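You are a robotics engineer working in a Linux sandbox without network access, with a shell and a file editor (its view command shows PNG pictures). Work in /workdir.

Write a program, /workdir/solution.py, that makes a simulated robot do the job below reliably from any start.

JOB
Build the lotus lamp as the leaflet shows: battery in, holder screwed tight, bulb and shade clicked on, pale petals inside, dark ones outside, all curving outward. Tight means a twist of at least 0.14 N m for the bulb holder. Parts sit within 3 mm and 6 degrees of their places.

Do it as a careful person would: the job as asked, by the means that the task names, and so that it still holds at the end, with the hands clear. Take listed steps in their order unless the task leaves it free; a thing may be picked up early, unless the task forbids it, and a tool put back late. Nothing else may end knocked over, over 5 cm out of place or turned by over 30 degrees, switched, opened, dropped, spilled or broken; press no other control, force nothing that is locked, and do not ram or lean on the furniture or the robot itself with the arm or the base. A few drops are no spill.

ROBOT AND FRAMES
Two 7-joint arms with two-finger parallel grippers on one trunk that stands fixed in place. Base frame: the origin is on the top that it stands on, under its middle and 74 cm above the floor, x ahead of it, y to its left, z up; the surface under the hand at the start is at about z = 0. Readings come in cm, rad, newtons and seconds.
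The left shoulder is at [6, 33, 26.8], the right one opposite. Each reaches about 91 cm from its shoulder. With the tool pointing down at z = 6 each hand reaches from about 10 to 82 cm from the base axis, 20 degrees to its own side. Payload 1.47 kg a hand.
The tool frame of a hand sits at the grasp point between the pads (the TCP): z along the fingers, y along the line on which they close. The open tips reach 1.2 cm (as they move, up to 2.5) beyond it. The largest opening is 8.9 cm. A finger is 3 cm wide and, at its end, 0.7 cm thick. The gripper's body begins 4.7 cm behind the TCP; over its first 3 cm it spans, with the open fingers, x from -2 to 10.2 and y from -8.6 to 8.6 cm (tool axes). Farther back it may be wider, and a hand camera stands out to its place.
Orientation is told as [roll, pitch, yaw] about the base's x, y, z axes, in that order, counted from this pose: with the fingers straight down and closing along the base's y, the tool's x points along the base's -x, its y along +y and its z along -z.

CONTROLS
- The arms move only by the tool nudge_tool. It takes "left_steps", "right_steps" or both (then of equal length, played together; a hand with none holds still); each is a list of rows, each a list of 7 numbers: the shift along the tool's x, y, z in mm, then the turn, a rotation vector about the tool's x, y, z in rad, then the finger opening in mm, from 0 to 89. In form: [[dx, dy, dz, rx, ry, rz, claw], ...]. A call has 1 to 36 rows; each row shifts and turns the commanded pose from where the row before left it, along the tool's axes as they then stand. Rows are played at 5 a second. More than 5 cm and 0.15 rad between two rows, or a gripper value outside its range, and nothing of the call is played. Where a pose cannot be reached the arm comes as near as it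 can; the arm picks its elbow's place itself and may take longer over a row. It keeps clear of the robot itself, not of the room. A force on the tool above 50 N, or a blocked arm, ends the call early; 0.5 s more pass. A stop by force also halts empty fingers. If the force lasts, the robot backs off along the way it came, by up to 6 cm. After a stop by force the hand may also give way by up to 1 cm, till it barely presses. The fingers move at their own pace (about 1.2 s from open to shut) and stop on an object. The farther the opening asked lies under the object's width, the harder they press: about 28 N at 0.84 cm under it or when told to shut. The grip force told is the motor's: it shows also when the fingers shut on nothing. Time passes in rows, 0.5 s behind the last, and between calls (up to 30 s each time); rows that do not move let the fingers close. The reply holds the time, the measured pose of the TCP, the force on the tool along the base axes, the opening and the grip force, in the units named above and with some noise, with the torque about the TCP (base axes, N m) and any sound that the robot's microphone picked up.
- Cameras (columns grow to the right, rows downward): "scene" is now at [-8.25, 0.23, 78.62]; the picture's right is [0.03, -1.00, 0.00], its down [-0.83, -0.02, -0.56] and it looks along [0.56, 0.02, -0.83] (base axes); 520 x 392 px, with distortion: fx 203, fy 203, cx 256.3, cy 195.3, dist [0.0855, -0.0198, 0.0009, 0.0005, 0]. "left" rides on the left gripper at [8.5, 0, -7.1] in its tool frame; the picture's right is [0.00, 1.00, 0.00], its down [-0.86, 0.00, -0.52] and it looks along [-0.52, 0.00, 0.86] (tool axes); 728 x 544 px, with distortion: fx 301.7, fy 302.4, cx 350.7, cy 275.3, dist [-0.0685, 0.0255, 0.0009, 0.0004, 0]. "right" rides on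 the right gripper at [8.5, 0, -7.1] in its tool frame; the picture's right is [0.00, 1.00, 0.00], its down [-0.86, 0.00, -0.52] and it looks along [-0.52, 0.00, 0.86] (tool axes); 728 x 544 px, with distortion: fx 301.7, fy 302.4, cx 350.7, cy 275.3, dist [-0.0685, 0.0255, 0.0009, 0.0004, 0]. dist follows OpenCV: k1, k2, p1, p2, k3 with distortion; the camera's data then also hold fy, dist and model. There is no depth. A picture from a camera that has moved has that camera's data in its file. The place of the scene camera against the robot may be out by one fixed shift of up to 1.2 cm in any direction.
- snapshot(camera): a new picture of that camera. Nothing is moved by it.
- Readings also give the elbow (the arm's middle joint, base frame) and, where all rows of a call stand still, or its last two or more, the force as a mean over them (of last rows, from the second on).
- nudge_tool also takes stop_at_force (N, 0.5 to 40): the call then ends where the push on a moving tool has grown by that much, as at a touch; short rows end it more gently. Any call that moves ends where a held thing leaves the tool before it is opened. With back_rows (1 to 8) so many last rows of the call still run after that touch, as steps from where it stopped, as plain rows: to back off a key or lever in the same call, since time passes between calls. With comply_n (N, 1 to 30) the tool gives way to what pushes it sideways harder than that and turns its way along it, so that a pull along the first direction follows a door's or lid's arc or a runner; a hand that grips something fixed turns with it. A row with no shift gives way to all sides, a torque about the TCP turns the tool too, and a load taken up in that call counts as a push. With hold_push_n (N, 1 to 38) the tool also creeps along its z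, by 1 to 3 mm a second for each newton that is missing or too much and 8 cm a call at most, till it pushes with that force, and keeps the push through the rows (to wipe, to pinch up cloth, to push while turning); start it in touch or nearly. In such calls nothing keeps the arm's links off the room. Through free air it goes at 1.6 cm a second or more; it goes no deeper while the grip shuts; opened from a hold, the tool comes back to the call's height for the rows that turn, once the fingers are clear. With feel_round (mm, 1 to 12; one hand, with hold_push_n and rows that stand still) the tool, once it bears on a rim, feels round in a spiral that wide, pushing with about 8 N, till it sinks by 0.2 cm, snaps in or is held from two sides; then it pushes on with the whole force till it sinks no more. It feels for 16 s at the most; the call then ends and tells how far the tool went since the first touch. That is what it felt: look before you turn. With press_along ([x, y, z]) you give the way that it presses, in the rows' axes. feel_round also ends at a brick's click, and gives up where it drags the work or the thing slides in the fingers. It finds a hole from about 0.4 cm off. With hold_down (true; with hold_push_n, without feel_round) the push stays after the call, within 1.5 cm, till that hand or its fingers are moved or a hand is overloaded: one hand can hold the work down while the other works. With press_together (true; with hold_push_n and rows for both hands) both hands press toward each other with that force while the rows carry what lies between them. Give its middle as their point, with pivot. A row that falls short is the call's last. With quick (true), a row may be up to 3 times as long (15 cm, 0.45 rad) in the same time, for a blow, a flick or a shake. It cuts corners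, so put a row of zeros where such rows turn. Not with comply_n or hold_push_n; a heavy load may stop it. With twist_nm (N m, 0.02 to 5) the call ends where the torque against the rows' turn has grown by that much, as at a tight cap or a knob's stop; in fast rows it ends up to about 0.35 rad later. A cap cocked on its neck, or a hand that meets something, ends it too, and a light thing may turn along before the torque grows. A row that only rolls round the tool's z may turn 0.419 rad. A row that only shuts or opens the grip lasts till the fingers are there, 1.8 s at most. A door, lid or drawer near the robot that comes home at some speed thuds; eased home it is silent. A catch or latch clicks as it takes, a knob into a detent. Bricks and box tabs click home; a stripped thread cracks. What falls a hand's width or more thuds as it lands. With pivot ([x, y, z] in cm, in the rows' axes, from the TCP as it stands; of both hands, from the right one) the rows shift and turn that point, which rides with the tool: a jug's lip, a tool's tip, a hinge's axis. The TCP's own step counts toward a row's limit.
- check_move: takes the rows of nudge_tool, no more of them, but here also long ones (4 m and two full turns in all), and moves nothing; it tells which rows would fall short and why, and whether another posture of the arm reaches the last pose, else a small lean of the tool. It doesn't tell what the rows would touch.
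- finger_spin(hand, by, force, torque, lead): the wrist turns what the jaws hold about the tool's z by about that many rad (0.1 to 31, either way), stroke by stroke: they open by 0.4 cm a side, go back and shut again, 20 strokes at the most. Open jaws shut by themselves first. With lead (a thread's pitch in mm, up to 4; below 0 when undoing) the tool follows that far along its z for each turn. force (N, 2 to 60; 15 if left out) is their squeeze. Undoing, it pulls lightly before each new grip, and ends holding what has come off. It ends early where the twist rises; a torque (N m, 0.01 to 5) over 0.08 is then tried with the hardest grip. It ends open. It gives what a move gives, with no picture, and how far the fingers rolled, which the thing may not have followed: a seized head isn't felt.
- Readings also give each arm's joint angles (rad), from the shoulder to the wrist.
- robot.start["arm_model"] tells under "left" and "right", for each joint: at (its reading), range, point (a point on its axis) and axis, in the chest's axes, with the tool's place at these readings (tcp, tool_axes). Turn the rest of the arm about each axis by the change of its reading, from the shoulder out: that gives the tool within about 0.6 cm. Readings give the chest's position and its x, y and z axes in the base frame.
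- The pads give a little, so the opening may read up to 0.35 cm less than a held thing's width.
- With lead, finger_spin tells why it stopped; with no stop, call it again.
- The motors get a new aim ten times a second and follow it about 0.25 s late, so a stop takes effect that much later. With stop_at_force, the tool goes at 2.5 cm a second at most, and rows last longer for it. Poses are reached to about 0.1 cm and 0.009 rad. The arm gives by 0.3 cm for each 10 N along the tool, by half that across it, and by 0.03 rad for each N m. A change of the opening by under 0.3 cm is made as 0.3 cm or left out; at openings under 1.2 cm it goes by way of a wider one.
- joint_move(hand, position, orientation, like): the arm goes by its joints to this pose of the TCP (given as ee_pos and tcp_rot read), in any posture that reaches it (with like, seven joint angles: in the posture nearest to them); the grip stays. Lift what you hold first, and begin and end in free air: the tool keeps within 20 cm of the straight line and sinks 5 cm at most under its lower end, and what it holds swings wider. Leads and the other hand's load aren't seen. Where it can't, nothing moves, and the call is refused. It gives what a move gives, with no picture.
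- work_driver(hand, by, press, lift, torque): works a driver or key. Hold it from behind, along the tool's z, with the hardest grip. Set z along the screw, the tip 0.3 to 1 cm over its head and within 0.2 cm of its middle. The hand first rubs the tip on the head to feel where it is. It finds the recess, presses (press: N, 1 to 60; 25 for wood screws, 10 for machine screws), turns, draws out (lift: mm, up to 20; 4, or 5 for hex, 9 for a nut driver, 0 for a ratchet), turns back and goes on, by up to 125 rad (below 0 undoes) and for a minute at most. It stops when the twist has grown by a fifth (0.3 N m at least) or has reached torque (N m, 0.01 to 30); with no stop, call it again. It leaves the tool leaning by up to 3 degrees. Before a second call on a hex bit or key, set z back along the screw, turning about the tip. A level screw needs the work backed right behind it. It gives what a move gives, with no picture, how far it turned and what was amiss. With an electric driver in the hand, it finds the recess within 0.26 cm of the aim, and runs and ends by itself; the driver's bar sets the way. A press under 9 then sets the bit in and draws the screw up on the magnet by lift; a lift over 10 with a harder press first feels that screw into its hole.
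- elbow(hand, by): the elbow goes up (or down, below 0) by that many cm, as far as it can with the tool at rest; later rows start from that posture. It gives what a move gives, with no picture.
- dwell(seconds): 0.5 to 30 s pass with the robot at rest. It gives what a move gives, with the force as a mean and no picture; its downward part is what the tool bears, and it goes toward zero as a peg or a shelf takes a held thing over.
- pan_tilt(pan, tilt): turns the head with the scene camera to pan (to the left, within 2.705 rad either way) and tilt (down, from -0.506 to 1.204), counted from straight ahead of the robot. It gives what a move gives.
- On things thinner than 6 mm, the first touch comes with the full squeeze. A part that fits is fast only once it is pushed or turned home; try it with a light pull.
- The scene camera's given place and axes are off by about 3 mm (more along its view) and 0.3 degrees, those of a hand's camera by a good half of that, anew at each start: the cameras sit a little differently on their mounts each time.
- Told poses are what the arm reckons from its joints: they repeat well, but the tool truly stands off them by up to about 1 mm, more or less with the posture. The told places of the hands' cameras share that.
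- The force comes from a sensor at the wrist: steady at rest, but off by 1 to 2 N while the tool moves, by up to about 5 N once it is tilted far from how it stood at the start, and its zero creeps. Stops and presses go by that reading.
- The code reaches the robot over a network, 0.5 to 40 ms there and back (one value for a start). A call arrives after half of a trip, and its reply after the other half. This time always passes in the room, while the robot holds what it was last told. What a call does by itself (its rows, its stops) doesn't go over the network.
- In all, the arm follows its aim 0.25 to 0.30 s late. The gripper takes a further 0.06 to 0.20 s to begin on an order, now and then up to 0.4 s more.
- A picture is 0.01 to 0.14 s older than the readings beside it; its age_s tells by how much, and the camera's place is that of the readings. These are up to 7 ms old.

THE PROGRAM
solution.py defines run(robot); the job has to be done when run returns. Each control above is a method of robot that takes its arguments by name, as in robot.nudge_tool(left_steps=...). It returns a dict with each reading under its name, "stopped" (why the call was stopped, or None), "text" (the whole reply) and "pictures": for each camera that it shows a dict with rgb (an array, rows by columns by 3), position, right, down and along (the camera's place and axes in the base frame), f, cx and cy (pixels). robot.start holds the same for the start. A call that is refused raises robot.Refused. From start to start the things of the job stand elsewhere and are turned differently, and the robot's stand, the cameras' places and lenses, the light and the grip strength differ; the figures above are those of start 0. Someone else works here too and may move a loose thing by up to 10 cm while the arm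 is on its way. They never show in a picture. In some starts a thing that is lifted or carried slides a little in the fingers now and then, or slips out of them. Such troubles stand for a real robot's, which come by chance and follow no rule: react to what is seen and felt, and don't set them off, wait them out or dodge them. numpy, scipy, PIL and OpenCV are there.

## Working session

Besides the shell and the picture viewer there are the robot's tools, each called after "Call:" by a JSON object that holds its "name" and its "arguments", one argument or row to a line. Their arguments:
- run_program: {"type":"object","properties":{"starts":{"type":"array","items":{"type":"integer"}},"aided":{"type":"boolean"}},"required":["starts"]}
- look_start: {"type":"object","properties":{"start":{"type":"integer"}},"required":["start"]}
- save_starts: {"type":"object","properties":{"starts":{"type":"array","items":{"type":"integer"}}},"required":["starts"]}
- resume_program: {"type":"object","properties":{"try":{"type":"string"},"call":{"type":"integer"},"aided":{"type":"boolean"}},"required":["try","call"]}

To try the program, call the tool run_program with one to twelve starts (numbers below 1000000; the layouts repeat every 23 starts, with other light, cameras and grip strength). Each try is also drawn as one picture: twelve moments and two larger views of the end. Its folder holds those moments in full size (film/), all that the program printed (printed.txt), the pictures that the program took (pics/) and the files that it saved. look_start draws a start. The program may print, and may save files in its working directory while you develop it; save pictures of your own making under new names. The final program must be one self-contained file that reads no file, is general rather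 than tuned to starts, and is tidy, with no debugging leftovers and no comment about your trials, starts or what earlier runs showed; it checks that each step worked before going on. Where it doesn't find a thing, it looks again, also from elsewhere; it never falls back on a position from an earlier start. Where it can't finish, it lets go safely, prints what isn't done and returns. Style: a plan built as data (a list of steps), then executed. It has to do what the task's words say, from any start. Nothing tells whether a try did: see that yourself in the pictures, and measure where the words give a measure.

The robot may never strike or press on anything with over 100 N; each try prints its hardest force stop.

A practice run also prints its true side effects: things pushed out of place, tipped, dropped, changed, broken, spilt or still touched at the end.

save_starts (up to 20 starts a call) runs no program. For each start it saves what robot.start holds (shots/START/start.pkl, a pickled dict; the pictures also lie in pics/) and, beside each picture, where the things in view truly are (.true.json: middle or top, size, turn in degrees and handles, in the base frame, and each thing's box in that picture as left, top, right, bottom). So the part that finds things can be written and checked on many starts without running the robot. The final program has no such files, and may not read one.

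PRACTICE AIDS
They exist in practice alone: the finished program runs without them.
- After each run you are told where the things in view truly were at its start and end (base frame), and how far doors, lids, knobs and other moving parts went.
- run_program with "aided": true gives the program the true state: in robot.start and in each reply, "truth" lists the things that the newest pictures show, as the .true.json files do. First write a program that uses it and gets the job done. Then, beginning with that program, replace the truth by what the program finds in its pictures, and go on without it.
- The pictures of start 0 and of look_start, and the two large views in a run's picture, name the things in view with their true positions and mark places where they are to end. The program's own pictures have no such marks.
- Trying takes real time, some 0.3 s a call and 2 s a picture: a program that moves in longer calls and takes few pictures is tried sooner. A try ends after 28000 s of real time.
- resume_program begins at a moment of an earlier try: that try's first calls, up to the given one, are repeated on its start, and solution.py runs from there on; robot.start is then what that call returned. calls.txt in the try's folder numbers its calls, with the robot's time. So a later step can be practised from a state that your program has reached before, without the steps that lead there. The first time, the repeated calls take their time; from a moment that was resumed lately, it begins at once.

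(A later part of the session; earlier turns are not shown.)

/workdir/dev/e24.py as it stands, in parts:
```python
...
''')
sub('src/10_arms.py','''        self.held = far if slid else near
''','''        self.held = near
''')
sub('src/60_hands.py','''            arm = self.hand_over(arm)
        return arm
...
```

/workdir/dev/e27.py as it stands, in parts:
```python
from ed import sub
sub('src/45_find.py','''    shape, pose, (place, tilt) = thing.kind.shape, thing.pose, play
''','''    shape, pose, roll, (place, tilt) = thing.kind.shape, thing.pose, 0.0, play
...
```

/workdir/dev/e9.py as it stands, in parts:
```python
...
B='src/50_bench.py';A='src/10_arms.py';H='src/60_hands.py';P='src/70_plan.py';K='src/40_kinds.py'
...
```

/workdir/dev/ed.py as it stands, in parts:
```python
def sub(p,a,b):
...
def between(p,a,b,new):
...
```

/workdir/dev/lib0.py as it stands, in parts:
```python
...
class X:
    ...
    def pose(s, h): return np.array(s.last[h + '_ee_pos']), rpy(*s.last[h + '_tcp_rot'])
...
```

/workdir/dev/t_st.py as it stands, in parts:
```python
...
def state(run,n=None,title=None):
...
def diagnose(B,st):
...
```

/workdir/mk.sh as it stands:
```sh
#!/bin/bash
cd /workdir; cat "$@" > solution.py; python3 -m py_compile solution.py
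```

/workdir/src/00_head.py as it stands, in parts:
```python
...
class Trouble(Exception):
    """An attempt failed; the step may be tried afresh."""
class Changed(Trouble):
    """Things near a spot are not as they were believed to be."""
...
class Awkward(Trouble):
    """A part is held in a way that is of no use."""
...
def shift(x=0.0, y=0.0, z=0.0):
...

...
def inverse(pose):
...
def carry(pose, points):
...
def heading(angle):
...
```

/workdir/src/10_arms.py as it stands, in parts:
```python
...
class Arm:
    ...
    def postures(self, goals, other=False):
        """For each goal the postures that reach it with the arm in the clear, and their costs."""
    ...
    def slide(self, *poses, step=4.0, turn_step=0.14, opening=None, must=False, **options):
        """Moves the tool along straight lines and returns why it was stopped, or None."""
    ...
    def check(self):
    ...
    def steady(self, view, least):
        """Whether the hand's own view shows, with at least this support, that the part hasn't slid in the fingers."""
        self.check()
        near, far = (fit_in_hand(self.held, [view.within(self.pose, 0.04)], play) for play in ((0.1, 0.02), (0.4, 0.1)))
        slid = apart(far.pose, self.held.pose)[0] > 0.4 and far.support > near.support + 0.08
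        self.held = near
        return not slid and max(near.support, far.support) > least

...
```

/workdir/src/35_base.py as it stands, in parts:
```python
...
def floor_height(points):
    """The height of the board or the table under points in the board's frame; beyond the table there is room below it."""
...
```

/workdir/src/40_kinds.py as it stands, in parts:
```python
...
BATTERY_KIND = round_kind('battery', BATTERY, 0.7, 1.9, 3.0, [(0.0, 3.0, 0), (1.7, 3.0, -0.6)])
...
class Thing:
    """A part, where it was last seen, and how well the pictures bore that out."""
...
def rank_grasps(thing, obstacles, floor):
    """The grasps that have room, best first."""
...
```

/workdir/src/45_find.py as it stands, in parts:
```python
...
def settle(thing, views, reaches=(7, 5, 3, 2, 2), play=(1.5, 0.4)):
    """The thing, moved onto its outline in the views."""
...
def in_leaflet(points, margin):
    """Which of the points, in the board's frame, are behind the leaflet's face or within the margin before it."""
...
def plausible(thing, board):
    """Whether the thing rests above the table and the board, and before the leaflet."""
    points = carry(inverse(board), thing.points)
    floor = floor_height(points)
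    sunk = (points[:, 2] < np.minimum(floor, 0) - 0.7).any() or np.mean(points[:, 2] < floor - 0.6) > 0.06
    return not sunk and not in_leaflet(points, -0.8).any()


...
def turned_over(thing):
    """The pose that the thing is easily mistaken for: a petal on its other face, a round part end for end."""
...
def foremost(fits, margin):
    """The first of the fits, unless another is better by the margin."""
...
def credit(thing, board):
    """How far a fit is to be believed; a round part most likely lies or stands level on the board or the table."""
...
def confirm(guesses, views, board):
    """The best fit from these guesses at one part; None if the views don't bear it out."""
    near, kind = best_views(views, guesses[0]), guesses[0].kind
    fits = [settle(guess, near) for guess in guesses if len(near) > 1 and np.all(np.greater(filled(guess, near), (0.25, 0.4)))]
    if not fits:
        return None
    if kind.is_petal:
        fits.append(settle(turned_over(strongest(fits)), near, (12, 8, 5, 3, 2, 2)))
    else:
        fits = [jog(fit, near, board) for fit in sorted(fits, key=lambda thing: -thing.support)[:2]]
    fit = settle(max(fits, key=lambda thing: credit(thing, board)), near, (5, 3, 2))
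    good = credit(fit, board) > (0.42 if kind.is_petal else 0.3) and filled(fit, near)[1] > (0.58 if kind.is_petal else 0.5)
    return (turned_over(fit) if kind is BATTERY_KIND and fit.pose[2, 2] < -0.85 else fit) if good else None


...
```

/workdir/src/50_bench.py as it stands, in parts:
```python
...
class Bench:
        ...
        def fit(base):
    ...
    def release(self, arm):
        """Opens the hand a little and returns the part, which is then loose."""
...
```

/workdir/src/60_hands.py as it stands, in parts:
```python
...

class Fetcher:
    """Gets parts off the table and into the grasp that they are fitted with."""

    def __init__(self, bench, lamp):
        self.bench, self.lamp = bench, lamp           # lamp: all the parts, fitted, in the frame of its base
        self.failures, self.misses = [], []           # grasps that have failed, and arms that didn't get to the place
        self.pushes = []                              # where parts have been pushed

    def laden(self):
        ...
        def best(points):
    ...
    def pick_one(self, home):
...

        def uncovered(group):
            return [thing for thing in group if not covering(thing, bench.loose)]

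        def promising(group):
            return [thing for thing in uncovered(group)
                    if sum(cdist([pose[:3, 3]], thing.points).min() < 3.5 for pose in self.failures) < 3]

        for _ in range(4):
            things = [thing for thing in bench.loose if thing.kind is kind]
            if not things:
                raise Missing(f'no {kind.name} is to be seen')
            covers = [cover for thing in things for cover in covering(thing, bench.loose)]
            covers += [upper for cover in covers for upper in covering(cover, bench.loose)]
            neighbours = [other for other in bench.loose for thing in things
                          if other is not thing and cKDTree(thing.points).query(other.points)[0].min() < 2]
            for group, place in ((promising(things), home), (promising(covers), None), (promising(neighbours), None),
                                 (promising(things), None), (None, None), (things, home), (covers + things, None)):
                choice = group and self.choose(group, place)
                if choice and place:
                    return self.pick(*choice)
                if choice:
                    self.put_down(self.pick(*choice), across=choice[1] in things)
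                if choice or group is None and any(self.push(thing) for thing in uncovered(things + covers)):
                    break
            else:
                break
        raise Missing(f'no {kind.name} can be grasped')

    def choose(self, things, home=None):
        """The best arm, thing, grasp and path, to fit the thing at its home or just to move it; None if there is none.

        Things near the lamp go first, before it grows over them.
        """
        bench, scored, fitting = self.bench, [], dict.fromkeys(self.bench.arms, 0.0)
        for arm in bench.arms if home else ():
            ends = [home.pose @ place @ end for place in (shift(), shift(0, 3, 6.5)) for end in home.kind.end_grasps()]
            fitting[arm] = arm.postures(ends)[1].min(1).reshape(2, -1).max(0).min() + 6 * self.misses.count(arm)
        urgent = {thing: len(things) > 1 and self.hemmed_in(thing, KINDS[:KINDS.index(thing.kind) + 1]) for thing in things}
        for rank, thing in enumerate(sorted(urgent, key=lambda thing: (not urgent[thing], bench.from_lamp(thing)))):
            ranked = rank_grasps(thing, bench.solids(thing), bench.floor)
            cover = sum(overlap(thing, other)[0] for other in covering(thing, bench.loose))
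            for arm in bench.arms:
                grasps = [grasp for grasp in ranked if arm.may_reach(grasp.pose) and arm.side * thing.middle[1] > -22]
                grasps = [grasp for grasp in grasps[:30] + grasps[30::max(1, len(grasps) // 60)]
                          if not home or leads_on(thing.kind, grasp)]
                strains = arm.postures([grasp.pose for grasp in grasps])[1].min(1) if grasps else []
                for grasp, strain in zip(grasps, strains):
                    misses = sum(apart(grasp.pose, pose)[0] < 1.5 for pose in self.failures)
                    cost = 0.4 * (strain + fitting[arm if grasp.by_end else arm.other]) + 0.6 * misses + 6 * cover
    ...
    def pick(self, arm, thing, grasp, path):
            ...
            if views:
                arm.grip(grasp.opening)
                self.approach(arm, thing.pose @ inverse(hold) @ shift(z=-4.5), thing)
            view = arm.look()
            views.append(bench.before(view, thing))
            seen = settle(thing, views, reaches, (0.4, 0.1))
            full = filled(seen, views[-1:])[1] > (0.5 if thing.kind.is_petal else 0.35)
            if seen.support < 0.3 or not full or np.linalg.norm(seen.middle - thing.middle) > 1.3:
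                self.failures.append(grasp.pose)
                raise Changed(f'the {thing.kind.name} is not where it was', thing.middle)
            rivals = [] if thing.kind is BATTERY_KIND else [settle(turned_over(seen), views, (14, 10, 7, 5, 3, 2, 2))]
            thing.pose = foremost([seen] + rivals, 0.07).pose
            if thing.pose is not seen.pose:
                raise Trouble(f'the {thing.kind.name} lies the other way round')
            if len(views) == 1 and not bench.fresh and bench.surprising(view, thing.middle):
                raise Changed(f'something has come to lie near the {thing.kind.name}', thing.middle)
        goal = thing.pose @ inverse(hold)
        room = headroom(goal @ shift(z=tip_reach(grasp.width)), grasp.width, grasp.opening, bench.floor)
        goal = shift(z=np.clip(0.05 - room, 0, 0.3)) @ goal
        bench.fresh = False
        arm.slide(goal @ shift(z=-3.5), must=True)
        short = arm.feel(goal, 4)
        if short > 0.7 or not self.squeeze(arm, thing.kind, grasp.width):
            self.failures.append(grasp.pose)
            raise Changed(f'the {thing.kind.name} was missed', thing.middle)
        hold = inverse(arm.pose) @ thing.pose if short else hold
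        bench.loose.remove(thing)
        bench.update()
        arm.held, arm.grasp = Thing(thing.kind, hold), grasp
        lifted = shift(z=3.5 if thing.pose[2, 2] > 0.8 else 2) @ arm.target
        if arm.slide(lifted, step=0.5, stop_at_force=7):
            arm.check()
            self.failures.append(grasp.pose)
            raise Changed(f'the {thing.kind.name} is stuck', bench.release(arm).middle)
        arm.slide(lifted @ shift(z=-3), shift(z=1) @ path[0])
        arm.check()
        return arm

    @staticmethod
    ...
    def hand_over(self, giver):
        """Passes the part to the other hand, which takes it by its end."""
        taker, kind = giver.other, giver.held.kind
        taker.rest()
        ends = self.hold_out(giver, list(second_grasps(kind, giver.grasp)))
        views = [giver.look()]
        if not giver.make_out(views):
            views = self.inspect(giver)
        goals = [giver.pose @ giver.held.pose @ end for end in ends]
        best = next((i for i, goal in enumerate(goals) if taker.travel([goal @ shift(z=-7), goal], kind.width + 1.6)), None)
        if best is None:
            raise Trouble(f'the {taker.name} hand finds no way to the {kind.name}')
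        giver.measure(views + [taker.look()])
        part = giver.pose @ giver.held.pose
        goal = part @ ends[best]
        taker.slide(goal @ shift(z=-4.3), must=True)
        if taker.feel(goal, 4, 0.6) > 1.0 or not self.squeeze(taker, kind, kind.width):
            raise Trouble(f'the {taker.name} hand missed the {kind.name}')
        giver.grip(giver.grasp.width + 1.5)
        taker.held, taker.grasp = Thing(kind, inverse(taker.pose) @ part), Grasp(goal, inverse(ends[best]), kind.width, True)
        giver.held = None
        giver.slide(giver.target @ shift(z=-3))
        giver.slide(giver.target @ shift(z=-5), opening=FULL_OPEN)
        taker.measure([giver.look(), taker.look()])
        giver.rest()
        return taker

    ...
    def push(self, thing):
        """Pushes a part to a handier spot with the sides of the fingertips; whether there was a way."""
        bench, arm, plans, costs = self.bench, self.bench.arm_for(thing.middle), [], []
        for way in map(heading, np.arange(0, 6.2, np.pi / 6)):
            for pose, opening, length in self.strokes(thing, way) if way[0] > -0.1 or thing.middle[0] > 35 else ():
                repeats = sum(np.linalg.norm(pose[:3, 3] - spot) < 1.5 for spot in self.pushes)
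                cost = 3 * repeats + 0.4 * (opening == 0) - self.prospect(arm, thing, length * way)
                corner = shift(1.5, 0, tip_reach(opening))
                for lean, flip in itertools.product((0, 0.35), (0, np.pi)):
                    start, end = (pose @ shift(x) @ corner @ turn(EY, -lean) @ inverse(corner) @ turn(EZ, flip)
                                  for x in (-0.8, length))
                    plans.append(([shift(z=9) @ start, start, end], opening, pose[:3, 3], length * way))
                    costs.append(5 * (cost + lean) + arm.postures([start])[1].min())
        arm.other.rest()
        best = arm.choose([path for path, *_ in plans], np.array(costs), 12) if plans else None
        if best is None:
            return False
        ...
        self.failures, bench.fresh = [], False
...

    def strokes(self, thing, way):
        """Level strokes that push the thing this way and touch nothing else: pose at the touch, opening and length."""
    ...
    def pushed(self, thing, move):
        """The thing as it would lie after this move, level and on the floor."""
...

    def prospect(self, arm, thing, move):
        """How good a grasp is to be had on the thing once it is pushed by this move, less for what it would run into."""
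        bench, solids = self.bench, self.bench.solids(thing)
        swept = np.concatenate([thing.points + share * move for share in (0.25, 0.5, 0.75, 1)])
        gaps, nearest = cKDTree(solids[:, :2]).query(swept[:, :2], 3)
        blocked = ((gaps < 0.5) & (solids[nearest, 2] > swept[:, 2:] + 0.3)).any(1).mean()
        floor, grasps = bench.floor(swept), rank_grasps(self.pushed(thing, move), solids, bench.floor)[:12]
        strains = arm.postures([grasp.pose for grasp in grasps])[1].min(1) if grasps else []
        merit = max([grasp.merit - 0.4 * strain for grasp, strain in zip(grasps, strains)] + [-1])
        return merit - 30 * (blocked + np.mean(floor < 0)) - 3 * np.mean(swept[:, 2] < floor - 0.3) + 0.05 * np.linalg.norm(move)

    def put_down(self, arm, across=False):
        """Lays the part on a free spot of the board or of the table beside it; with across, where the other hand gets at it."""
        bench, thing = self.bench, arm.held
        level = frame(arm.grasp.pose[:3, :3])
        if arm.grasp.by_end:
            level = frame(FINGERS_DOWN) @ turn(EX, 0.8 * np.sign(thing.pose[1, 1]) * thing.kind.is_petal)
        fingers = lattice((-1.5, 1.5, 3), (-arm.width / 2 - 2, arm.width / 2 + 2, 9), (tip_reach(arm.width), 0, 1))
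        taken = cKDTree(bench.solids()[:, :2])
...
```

```bash
cd /workdir/dev; cat > e28.py <<'E'
from ed import *
sub('src/10_arms.py',"[0] > 0.4 and far.support > near.support + 0.08","[0] > 0.3 and far.support > near.support + 0.09")
H='src/60_hands.py'
sub(H,"""            thing.pose = foremost([seen] + rivals, 0.07).pose
            if thing.pose is not seen.pose:
""","""            best = foremost([seen] + rivals, 0.14 if bench.fresh else 0.04)
            if not bench.fresh and (best is not seen or thing.kind.is_petal and seen.support < 0.68):
                raise Changed(f'the {thing.kind.name} seems to have moved', thing.middle)
            thing.pose = best.pose
            if best is not seen:
""")
sub(H,"""        lifted = shift(z=3.5 if thing.pose[2, 2] > 0.8 else 2) @ arm.target
        if arm.slide(lifted, step=0.5, stop_at_force=7):
            arm.check()
            self.failures.append(grasp.pose)
            raise Changed(f'the {thing.kind.name} is stuck', bench.release(arm).middle)
        arm.slide(lifted @ shift(z=-3), shift(z=1) @ path[0])
        arm.check()
        return arm
""","""        self.failures.append(grasp.pose)
        if not self.lift(arm, 3.5 if thing.pose[2, 2] > 0.8 else 2):
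            raise Changed(f'the {thing.kind.name} is stuck', bench.release(arm).middle)
        arm.slide(arm.target @ shift(z=-3), shift(z=1) @ path[0])
        arm.check()
        self.failures.pop()
        return arm

    @staticmethod
    def lift(arm, height):
        \"\"\"Lifts the part straight up, or else the way that the hand came in; whether it came free.\"\"\"
        start = arm.target
        for way in ([shift(z=height) @ start], [start, start @ shift(z=-height - 2)]):
            stopped = arm.slide(*way, step=0.5, stop_at_force=7)
            arm.check()
            if not stopped:
                return True
        arm.slide(start, step=0.5, stop_at_force=7)
        return False
""")
sub(H,"for pose in self.failures) < 3]","for pose in self.failures) < 2]")
sub(H,"raise Trouble(f'the {taker.name} hand missed","raise Awkward(f'the {taker.name} hand missed")
between(H,"    def prospect(","    def put_down(",'''    def prospect(self, arm, thing, move):
        """How good a grasp is to be had on the thing after this move, less for what it runs into; None if it must not be made."""
        bench, solids, moved = self.bench, self.bench.solids(thing), self.pushed(thing, move)
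        swept = np.concatenate([thing.points + share * move for share in (0.25, 0.5, 0.75, 1)])
        before, after = (carry(inverse(bench.board), there.points) for there in (thing, moved))
        floor = bench.floor(swept)
        if np.mean(floor < 0) > 0.03 or in_leaflet(after, 1).mean() > in_leaflet(before, 1).mean() + 0.02:
            return None
        gaps, nearest = cKDTree(solids[:, :2]).query(swept[:, :2], 3)
        blocked = ((gaps < 0.5) & (solids[nearest, 2] > swept[:, 2:] + 0.3)).any(1).mean()
        grasps = rank_grasps(moved, solids, bench.floor)[:12]
        strains = arm.postures([grasp.pose for grasp in grasps])[1].min(1) if grasps else []
        merit = max([grasp.merit - 0.4 * strain for grasp, strain in zip(grasps, strains)] + [-1])
        walled = np.mean([floor_height(after + 1.5 * heading(angle)) > after[:, 2] for angle in np.arange(4) * np.pi / 2])
        handy = 0.05 * np.linalg.norm(move) + 0.1 * move[0] * (before[:, 0].mean() < -13) - 4 * walled
        return merit + handy - 30 * blocked - 2 * np.mean(swept[:, 2] < floor - 0.3)

''')
sub(H,"""            for pose, opening, length in self.strokes(thing, way) if way[0] > -0.1 or thing.middle[0] > 35 else ():
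                repeats = sum(np.linalg.norm(pose[:3, 3] - spot) < 1.5 for spot in self.pushes)
                cost = 3 * repeats + 0.4 * (opening == 0) - self.prospect(arm, thing, length * way)
""","""            for pose, opening, length in self.strokes(thing, way) if way[0] > -0.1 or thing.middle[0] > 35 else ():
                prospect = self.prospect(arm, thing, length * way)
                if prospect is None:
                    continue
                repeats = sum(np.linalg.norm(pose[:3, 3] - spot) < 1.5 for spot in self.pushes)
                cost = 3 * repeats + 0.4 * (opening == 0) - prospect
""")
F='src/45_find.py'
sub(F,"""    \"\"\"Whether the thing rests above the table and the board, and before the leaflet.\"\"\"""","""    \"\"\"Whether the thing rests above the table and the board, and not in the leaflet.\"\"\"""")
sub(F,"""    return not sunk and not in_leaflet(points, -0.8).any()
""","""    hidden = in_leaflet(points, -0.8)
    return not sunk and hidden.mean() <= 0.35 * thing.kind.is_petal and points[hidden, 2].max(initial=0) < 3.5


def raised(thing, board):
    \"\"\"The thing, lifted by the little that a fit has sunk it into the floor.\"\"\"
    points = carry(inverse(board), thing.points)
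    floor = np.min([floor_height(points + 0.4 * heading(angle)) for angle in np.arange(4) * np.pi / 2], 0)
    return Thing(thing.kind, shift(z=np.clip((floor - points[:, 2]).max(), 0, 0.3)) @ thing.pose, thing.support)
""")
sub(F,"""    fit = settle(max(fits, key=lambda thing: credit(thing, board)), near, (5, 3, 2))
""","""    fit = settle(max(fits, key=lambda thing: credit(thing, board)), near, (5, 3, 2))
""")
sub(F,"""    return (turned_over(fit) if kind is BATTERY_KIND and fit.pose[2, 2] < -0.85 else fit) if good else None""",
"""    return raised(turned_over(fit) if kind is BATTERY_KIND and fit.pose[2, 2] < -0.85 else fit, board) if good else None""")
E
cat ed.py; python3 e28.py; cd ..; ./mk.sh src/*.py && echo ok; grep -n "slipped" src/*.py; cd dev; cat t_50.py; python3 t_50.py 045_start231 27,-22,1 674 678 680 | tail -3
```

```text
def sub(p,a,b):
    p='/workdir/'+p;s=open(p).read();assert s.count(a)==1,(p,a,s.count(a));open(p,'w').write(s.replace(a,b))
def between(p,a,b,new):
    p='/workdir/'+p;s=open(p).read();i=s.index(a);j=s.index(b,i+1) if b else len(s);open(p,'w').write(s[:i]+new+s[j:])
ok
src/10_arms.py:381:            raise Trouble(f'the {self.held.kind.name} has slipped out of the {self.name} hand')
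from off import *
R=Run(sys.argv[1]);ims=[]
c=np.array(list(map(float,sys.argv[2].split(','))))
for n in map(int,sys.argv[3:]):
    v=R.view(n);im=show(v,[],(150,110),2 if len(sys.argv)<10 else 1,v.project(c));cv2.putText(im,f'#{n} {v.cam}',(4,14),0,.5,(255,255,0),1);ims.append(im)
mont(ims,3 if len(sys.argv)<10 else 5)Traceback (most recent call last):
  File "/workdir/dev/t_50.py", line 5, in <module>
    v=R.view(n);im=show(v,[],(150,110),2 if len(sys.argv)<10 else 1,v.project(c));cv2.putText(im,f'#{n} {v.cam}',(4,14),0,.5,(255,255,0),1);ims.append(im)
  File "/workdir/dev/off.py", line 71, in view
    def view(s,n): return mkview(s.run,s.m[n])
                                       ~~~^^^
KeyError: 674
```

```bash
cd /workdir; for r in 231 249; do echo == $r; grep -E "====|!!!!|RES drag |put_down|RES pick" runs/045_start$r/log.txt | cut -c5-130 | grep -B2 -A1 -E '!!!!|drag' | head -50; done; sed -n 1,60p dev/t_plan.py | cut -c1-200
```

```text
== 231
==== pale petal in socket 8 t950.4 n602 cpu83
pick right pale petal [ 27.25 -25.36   0.97] w1.9/3.3 at[0.81 1.9  0.3 ] tilt0.30 m0.07 endFalse
!!!! Changed the pale petal was missed 
pick right pale petal [ 26.93 -25.3    0.64] w1.7/3.1 at[0.3  2.24 0.02] tilt0.61 m-0.21 endFalse
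!!!! Changed the pale petal is stuck 
pick right pale petal [ 26.61 -25.22   0.62] w1.7/3.1 at[0.23 2.4  0.07] tilt0.61 m-0.57 endFalse
!!!! Changed the pale petal is stuck 
drag pale petal [ 26.42 -25.25   0.59] n665
drag pale petal [ 25.88 -23.72   0.51] n681
!!!! Missing no pale petal is to be seen 
!!!! Missing no pale petal is to be seen 
!!!! Missing no pale petal is to be seen 
== 249
==== bulb clicked on t335.1 n176 cpu54
pick left bulb [36.92 35.56  1.8 ] w1.6/3.0 at[-1.94  0.01  0.29] tilt0.00 m1.88 endFalse
!!!! Misfit the bulb does not click 
==== shade clicked on t518.6 n300 cpu58
--
==== pale petal in socket 3 t678.7 n415 cpu70
pick right pale petal [ 53.44 -26.37   1.92] w2.0/3.4 at[-0.65  1.22  0.1 ] tilt0.00 m1.78 endFalse
!!!! Misfit the pale petal does not go in 
==== pale petal in socket 5 t763.6 n476 cpu74
--
pick left dark petal [26.84 29.48  1.19] w2.0/3.4 at[ 0.69 -2.22  0.71] tilt0.00 m0.35 endFalse
==== dark petal in socket 8 t1521.7 n1033 cpu101
drag dark petal [58.06 37.15  1.33] n1033
drag dark petal [56.61 40.19  0.74] n1049
drag dark petal [58.42 39.04  1.01] n1064
drag dark petal [57.12 40.31  0.8 ] n1079
!!!! Missing no dark petal can be grasped 
pick left dark petal [55.01 40.56  0.87] w1.9/3.3 at[ 0.4  -1.95  1.22] tilt0.00 m1.40 endFalse
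import glob,pickle,sys,time
exec(open('/workdir/dev/off.py').read());exec(open('/workdir/dev/fake.py').read().replace('from off import *','').split("if __name__")[0])
KD={k.name:k for k in KINDS}
def layout(r): 
    b,f=pk(f'/workdir/runs/{r}/found.pk');return b,[Thing(KD[n],T,s) for n,T,s in f]
LB=[]
print_upright=lambda *a:LB.pop() if LB else .1
settle=lambda t,*a,**k:Thing(t.kind,t.pose,.8);fit_in_hand=settle;filled=lambda *a:(1,.9)
Bench.follow_base=lambda s,v:True;Bench.surprising=lambda *a:False;Bench.before=lambda s,v,t:v;View.behind=lambda s,t:s;View.balance=lambda s,b:None
def _stock(s,*a): s.fresh=s.surveyed=True;s.update()
Bench.take_stock=_stock
Arm.holds=property(lambda s:s.held is not None)
def _sq(arm,kind,width): arm.grip(width);return True
Fetcher.squeeze=staticmethod(_sq)
def _spin(s,**k): s.r=dict(s.r,stopped='torque asked');s.t+=80;return s.r
Fake.finger_spin=_spin
_t=Builder.touch
def _touch(s,*a): _t(s,*a);s.body.snaps+=1;return 0
Builder.touch=_touch
_p=Fetcher.pick
def _pick(s,arm,thing,g,path):
    print(f'   pick {arm.name[0]} {thing.kind.name} {thing.middle.round(0)} w{g.width:.1f}/{g.opening:.1f} at {inverse(g.hold)[:3,3].round(1)} tilt {np.arccos(-g.pose[2,2]):.2f} m{g.merit:.2f} t{s.ben
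    G.append(g.merit);return _p(s,arm,thing,g,path)
Fetcher.pick=_pick
_d=Fetcher.push
def _drag(s,thing):
    got={}
    def search(spot): got['spot']=2*spot-thing.middle
    s.bench.search=search;r=_d(s,thing);del s.bench.search
    print('   drag',thing.kind.name,thing.middle,r,r and got['spot']-thing.middle)
    if r:
        across=thing.pose[:3,0];level=spin(np.cross(across,unit(across*(1,1,0)))*thing.kind.is_petal)
        thing.pose=frame(level,got['spot'])@shift(*-thing.middle)@thing.pose;thing.pose[2,3]-=(thing.points[:,2]-s.bench.floor(thing.points)).min();s.bench.update()
    return r
Fetcher.push=_drag
V='v' in sys.argv
for r in sys.argv[1:]:
    if r=='v':continue
    LB[:]=[-.1,0,0,0];G=[];c0=time.process_time();n=int(r.split('start')[1]);f=Fake(n%23,False);B=Builder(f);B.bench.base,B.bench.loose=layout(r);B.bench.board=B.bench.base;B.bench.take_stock()
    for st in PLAN:
        if not B.carry_out(st):break
    B.stand_down();print(r,len(B.done),'t',round(f.t),'calls',f.calls,'cpu',round(time.process_time()-c0),'picks',len(G),'worst merits',np.sort(G)[:4])
```

```bash
cd /workdir; python3 - <<'E'
import glob,re,numpy as np
rows=[]
for f in glob.glob('/workdir/runs/04[045]_*/log.txt')+glob.glob('/workdir/runs/03[6-9]_*/log.txt'):
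    if '240' in f or '130' in f: continue
    cur=None
    for l in open(f):
        m=re.match(r'RES pick \w+ (.*?) \[.* m(-?[\d.]+) end',l)
        if m: cur=[m[1],float(m[2]),'ok',f[14:26]];rows.append(cur)
        elif l.startswith(('RES hand_over','RES bring','RES put_down','RES show')): cur=None
        elif l.startswith('RES !!!!') and cur: cur[2]=l.split()[-1] if 'slipped' not in l else 'slip';cur=None
import collections
for lo,hi in((-9,0),(0,.3),(.3,.6),(.6,1),(1,1.5),(1.5,9)):
    print(lo,hi,dict(collections.Counter(r[2] for r in rows if 'petal' in r[0] and lo<=r[1]<hi)),'| round',dict(collections.Counter(r[2] for r in rows if 'petal' not in r[0] and lo<=r[1]<hi)))
E
cd dev; cat > t_55.py <<'E'
exec(open('t_st.py').read())
run=sys.argv[1];B,st=state(run,int(sys.argv[2]));b=B.bench;F=B.fetcher
diagnose(B,st)
_pr=Fetcher.prospect
def pr(s,arm,th,move):
    r=_pr(s,arm,th,move);print('     ',move[:2],r and round(r,2));return r
Fetcher.prospect=pr
t=[t for t in b.loose if t.kind is st.kind][0]
for k in range(int(sys.argv[3])):
    c=time.process_time();F.push(t);print('cpu',time.process_time()-c);diagnose(B,st)
E
python3 t_55.py 045_start231 602 1; python3 t_55.py 045_start249 1033 1
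```

```text
-9 0 {'missed': 1, 'slip': 1, 'round': 1, 'stuck': 2} | round {}
0 0.3 {'ok': 4, 'slip': 2, 'missed': 1} | round {}
0.3 0.6 {'ok': 3, 'round': 1} | round {}
0.6 1 {'missed': 1, 'ok': 13, 'slip': 1} | round {}
1 1.5 {'ok': 40, 'missed': 1, 'round': 1} | round {'ok': 8}
1.5 9 {'ok': 147, 'was': 2, 'round': 1, 'slip': 1} | round {'round': 5, 'ok': 85, 'missed': 1, 'was': 5}
pale petal [ 27.25 -25.36   0.97] axis [-0.09 -0.93 -0.34] low -0.05 poses 64 ranked 3 second 2 covers 0
   merits [ 0.48  0.07 -0.13] reach [np.int64(2), np.int64(2)]
      [2.5 0. ] 1.84
      [3.28 0.  ] 2.01
      [2.17 1.25] 1.74
      [2.98 1.72] 1.91
      [1.25 2.17] 1.17
      [1.67 2.89] 1.02
      [0.  2.5] None
      [0. 5.] None
   drag pale petal [ 27.25 -25.36   0.97] True [2.98 1.72 0.  ]
cpu 1.682375156
pale petal [ 30.23 -23.64   1.78] axis [-0.22 -0.9  -0.37] low 0.88 poses 113 ranked 196 second 173 covers 0
   merits [1.82 1.81 1.77 1.75 1.71] reach [np.int64(55), np.int64(60)]
dark petal [58.06 37.15  1.33] axis [ 0.83 -0.33  0.45] low -0.04 poses 0 ranked 0 second 0 covers 0
      [2.5 0. ] 1.4
      [5. 0.] None
      [1.25 2.17] 1.94
      [2.5  4.33] 2.05
      [0.  2.5] 1.94
      [0. 5.] 2.06
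      [-1.25  2.17] 1.95
      [-2.5   4.33] 2.07
      [-2.17  1.25] 1.95
      [-4.33  2.5 ] 2.08
      [-2.5  0. ] 1.31
      [-5.  0.] -0.01
      [-2.17 -1.25] 1.85
      [-4.33 -2.5 ] 0.36
      [-1.25 -2.17] 1.88
      [-2.5  -4.33] 0.24
      [-0.   -1.86] 2.0
      [ 0.84 -1.46] 2.0
      [ 2.17 -1.25] 2.03
      [ 2.73 -1.58] 2.06
   drag dark petal [58.06 37.15  1.33] True [0. 5. 0.]
cpu 3.6895640490000003
dark petal [58.06 42.15  1.36] axis [ 0.83 -0.34  0.45] low 0.0 poses 26 ranked 52 second 35 covers 0
   merits [1.87 1.72 1.67 1.62 1.61] reach [np.int64(52), np.int64(0)]
```

```bash
cd /workdir/dev; cat > e29.py <<'E'
from ed import *
H='src/60_hands.py'
sub(H,"""        for _ in range(4):
            things = [thing for thing in bench.loose if thing.kind is kind]""","""        for may_push in (True, True, True, False, False):
            things = [thing for thing in bench.loose if thing.kind is kind]""")
sub(H,"""            for group, place in ((promising(things), home), (promising(covers), None), (promising(neighbours), None),
                                 (promising(things), None), (None, None), (things, home), (covers + things, None)):
                choice = group and self.choose(group, place)
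""","""            for group, place, least in ((promising(things), home, SURE), (promising(covers), None, SURE),
                                        (promising(neighbours), None, SURE), (promising(things), None, SURE),
                                        (None, None, None), (things, home, -9), (covers + things, None, -9)):
                choice = group and self.choose(group, place, least)
""")
sub(H,"if choice or group is None and any(","if choice or group is None and may_push and any(")
sub(H,"def choose(self, things, home=None):","def choose(self, things, home=None, least=-9):")
sub(H,"ranked = rank_grasps(thing, bench.solids(thing), bench.floor)\n","ranked = [grasp for grasp in rank_grasps(thing, bench.solids(thing), bench.floor) if grasp.merit > least]\n")
sub(H,"""class Fetcher:""","""SURE = 0.3                    # the merit from which on a grasp is to be trusted


class Fetcher:""")
E
python3 e29.py; cd ..; ./mk.sh src/*.py; cd dev; (python3 t_plan.py 045_start231 045_start249 > /tmp/a0 2>&1 & python3 t_plan.py 036_start101 045_start240 >/tmp/a1 2>&1; wait); grep -h -v "pick " /tmp/a0 /tmp/a1 | cut -c1-200
```

```text
   drag pale petal [ 27.25 -25.36   0.97] True [2.98 1.72 0.  ]
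045_start231 20 t 1066 calls 638 cpu 63 picks 23 worst merits [0.42 1.35 1.46 1.52]
045_start249 20 t 1016 calls 624 cpu 45 picks 22 worst merits [0.77 1.16 1.28 1.58]
   drag dark petal [37.12 44.3   1.26] True [-2.5   4.33  0.  ]
036_start101 20 t 1114 calls 659 cpu 56 picks 24 worst merits [0.95 0.95 1.06 1.3 ]
   drag pale petal [ 27.54 -25.33   0.65] True [1.71 0.99 0.  ]
   drag dark petal [37.38 46.1   0.52] True [0. 5. 0.]
   drag dark petal [47.03 41.92  1.16] True [-4.33  2.5   0.  ]
   drag dark petal [61.14  4.47  1.42] True [-2.39 -4.14  0.  ]
   drag dark petal [45.46 13.87  1.15] False False
dark petal in socket 8: no dark petal can be grasped
   drag dark petal [45.46 13.87  1.15] False False
dark petal in socket 8: no dark petal can be grasped
   drag dark petal [45.46 13.87  1.15] False False
dark petal in socket 8: no dark petal can be grasped
   drag dark petal [45.46 13.87  1.15] False False
dark petal in socket 8: no dark petal can be grasped
   drag dark petal [45.46 13.87  1.15] False False
dark petal in socket 8: no dark petal can be grasped
   drag dark petal [45.46 13.87  1.15] False False
dark petal in socket 8: no dark petal can be grasped
   drag dark petal [45.46 13.87  1.15] False False
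dark petal in socket 8: no dark petal can be grasped
   drag dark petal [45.46 13.87  1.15] False False
dark petal in socket 8: no dark petal can be grasped
   drag dark petal [45.46 13.87  1.15] False False
dark petal in socket 8: no dark petal can be grasped
   drag dark petal [45.46 13.87  1.15] False False
dark petal in socket 8: no dark petal can be grasped
   drag dark petal [45.46 13.87  1.15] False False
dark petal in socket 8: no dark petal can be grasped
   drag dark petal [45.46 13.87  1.15] False False
dark petal in socket 8: no dark petal can be grasped
045_start240 19 t 1371 calls 841 cpu 82 picks 22 worst merits [0.74 1.09 1.17 1.36]
```

```bash
cd /workdir; ./mk.sh src/*.py dev/devlib.py dev/log.py
```

```text
(no output)
```

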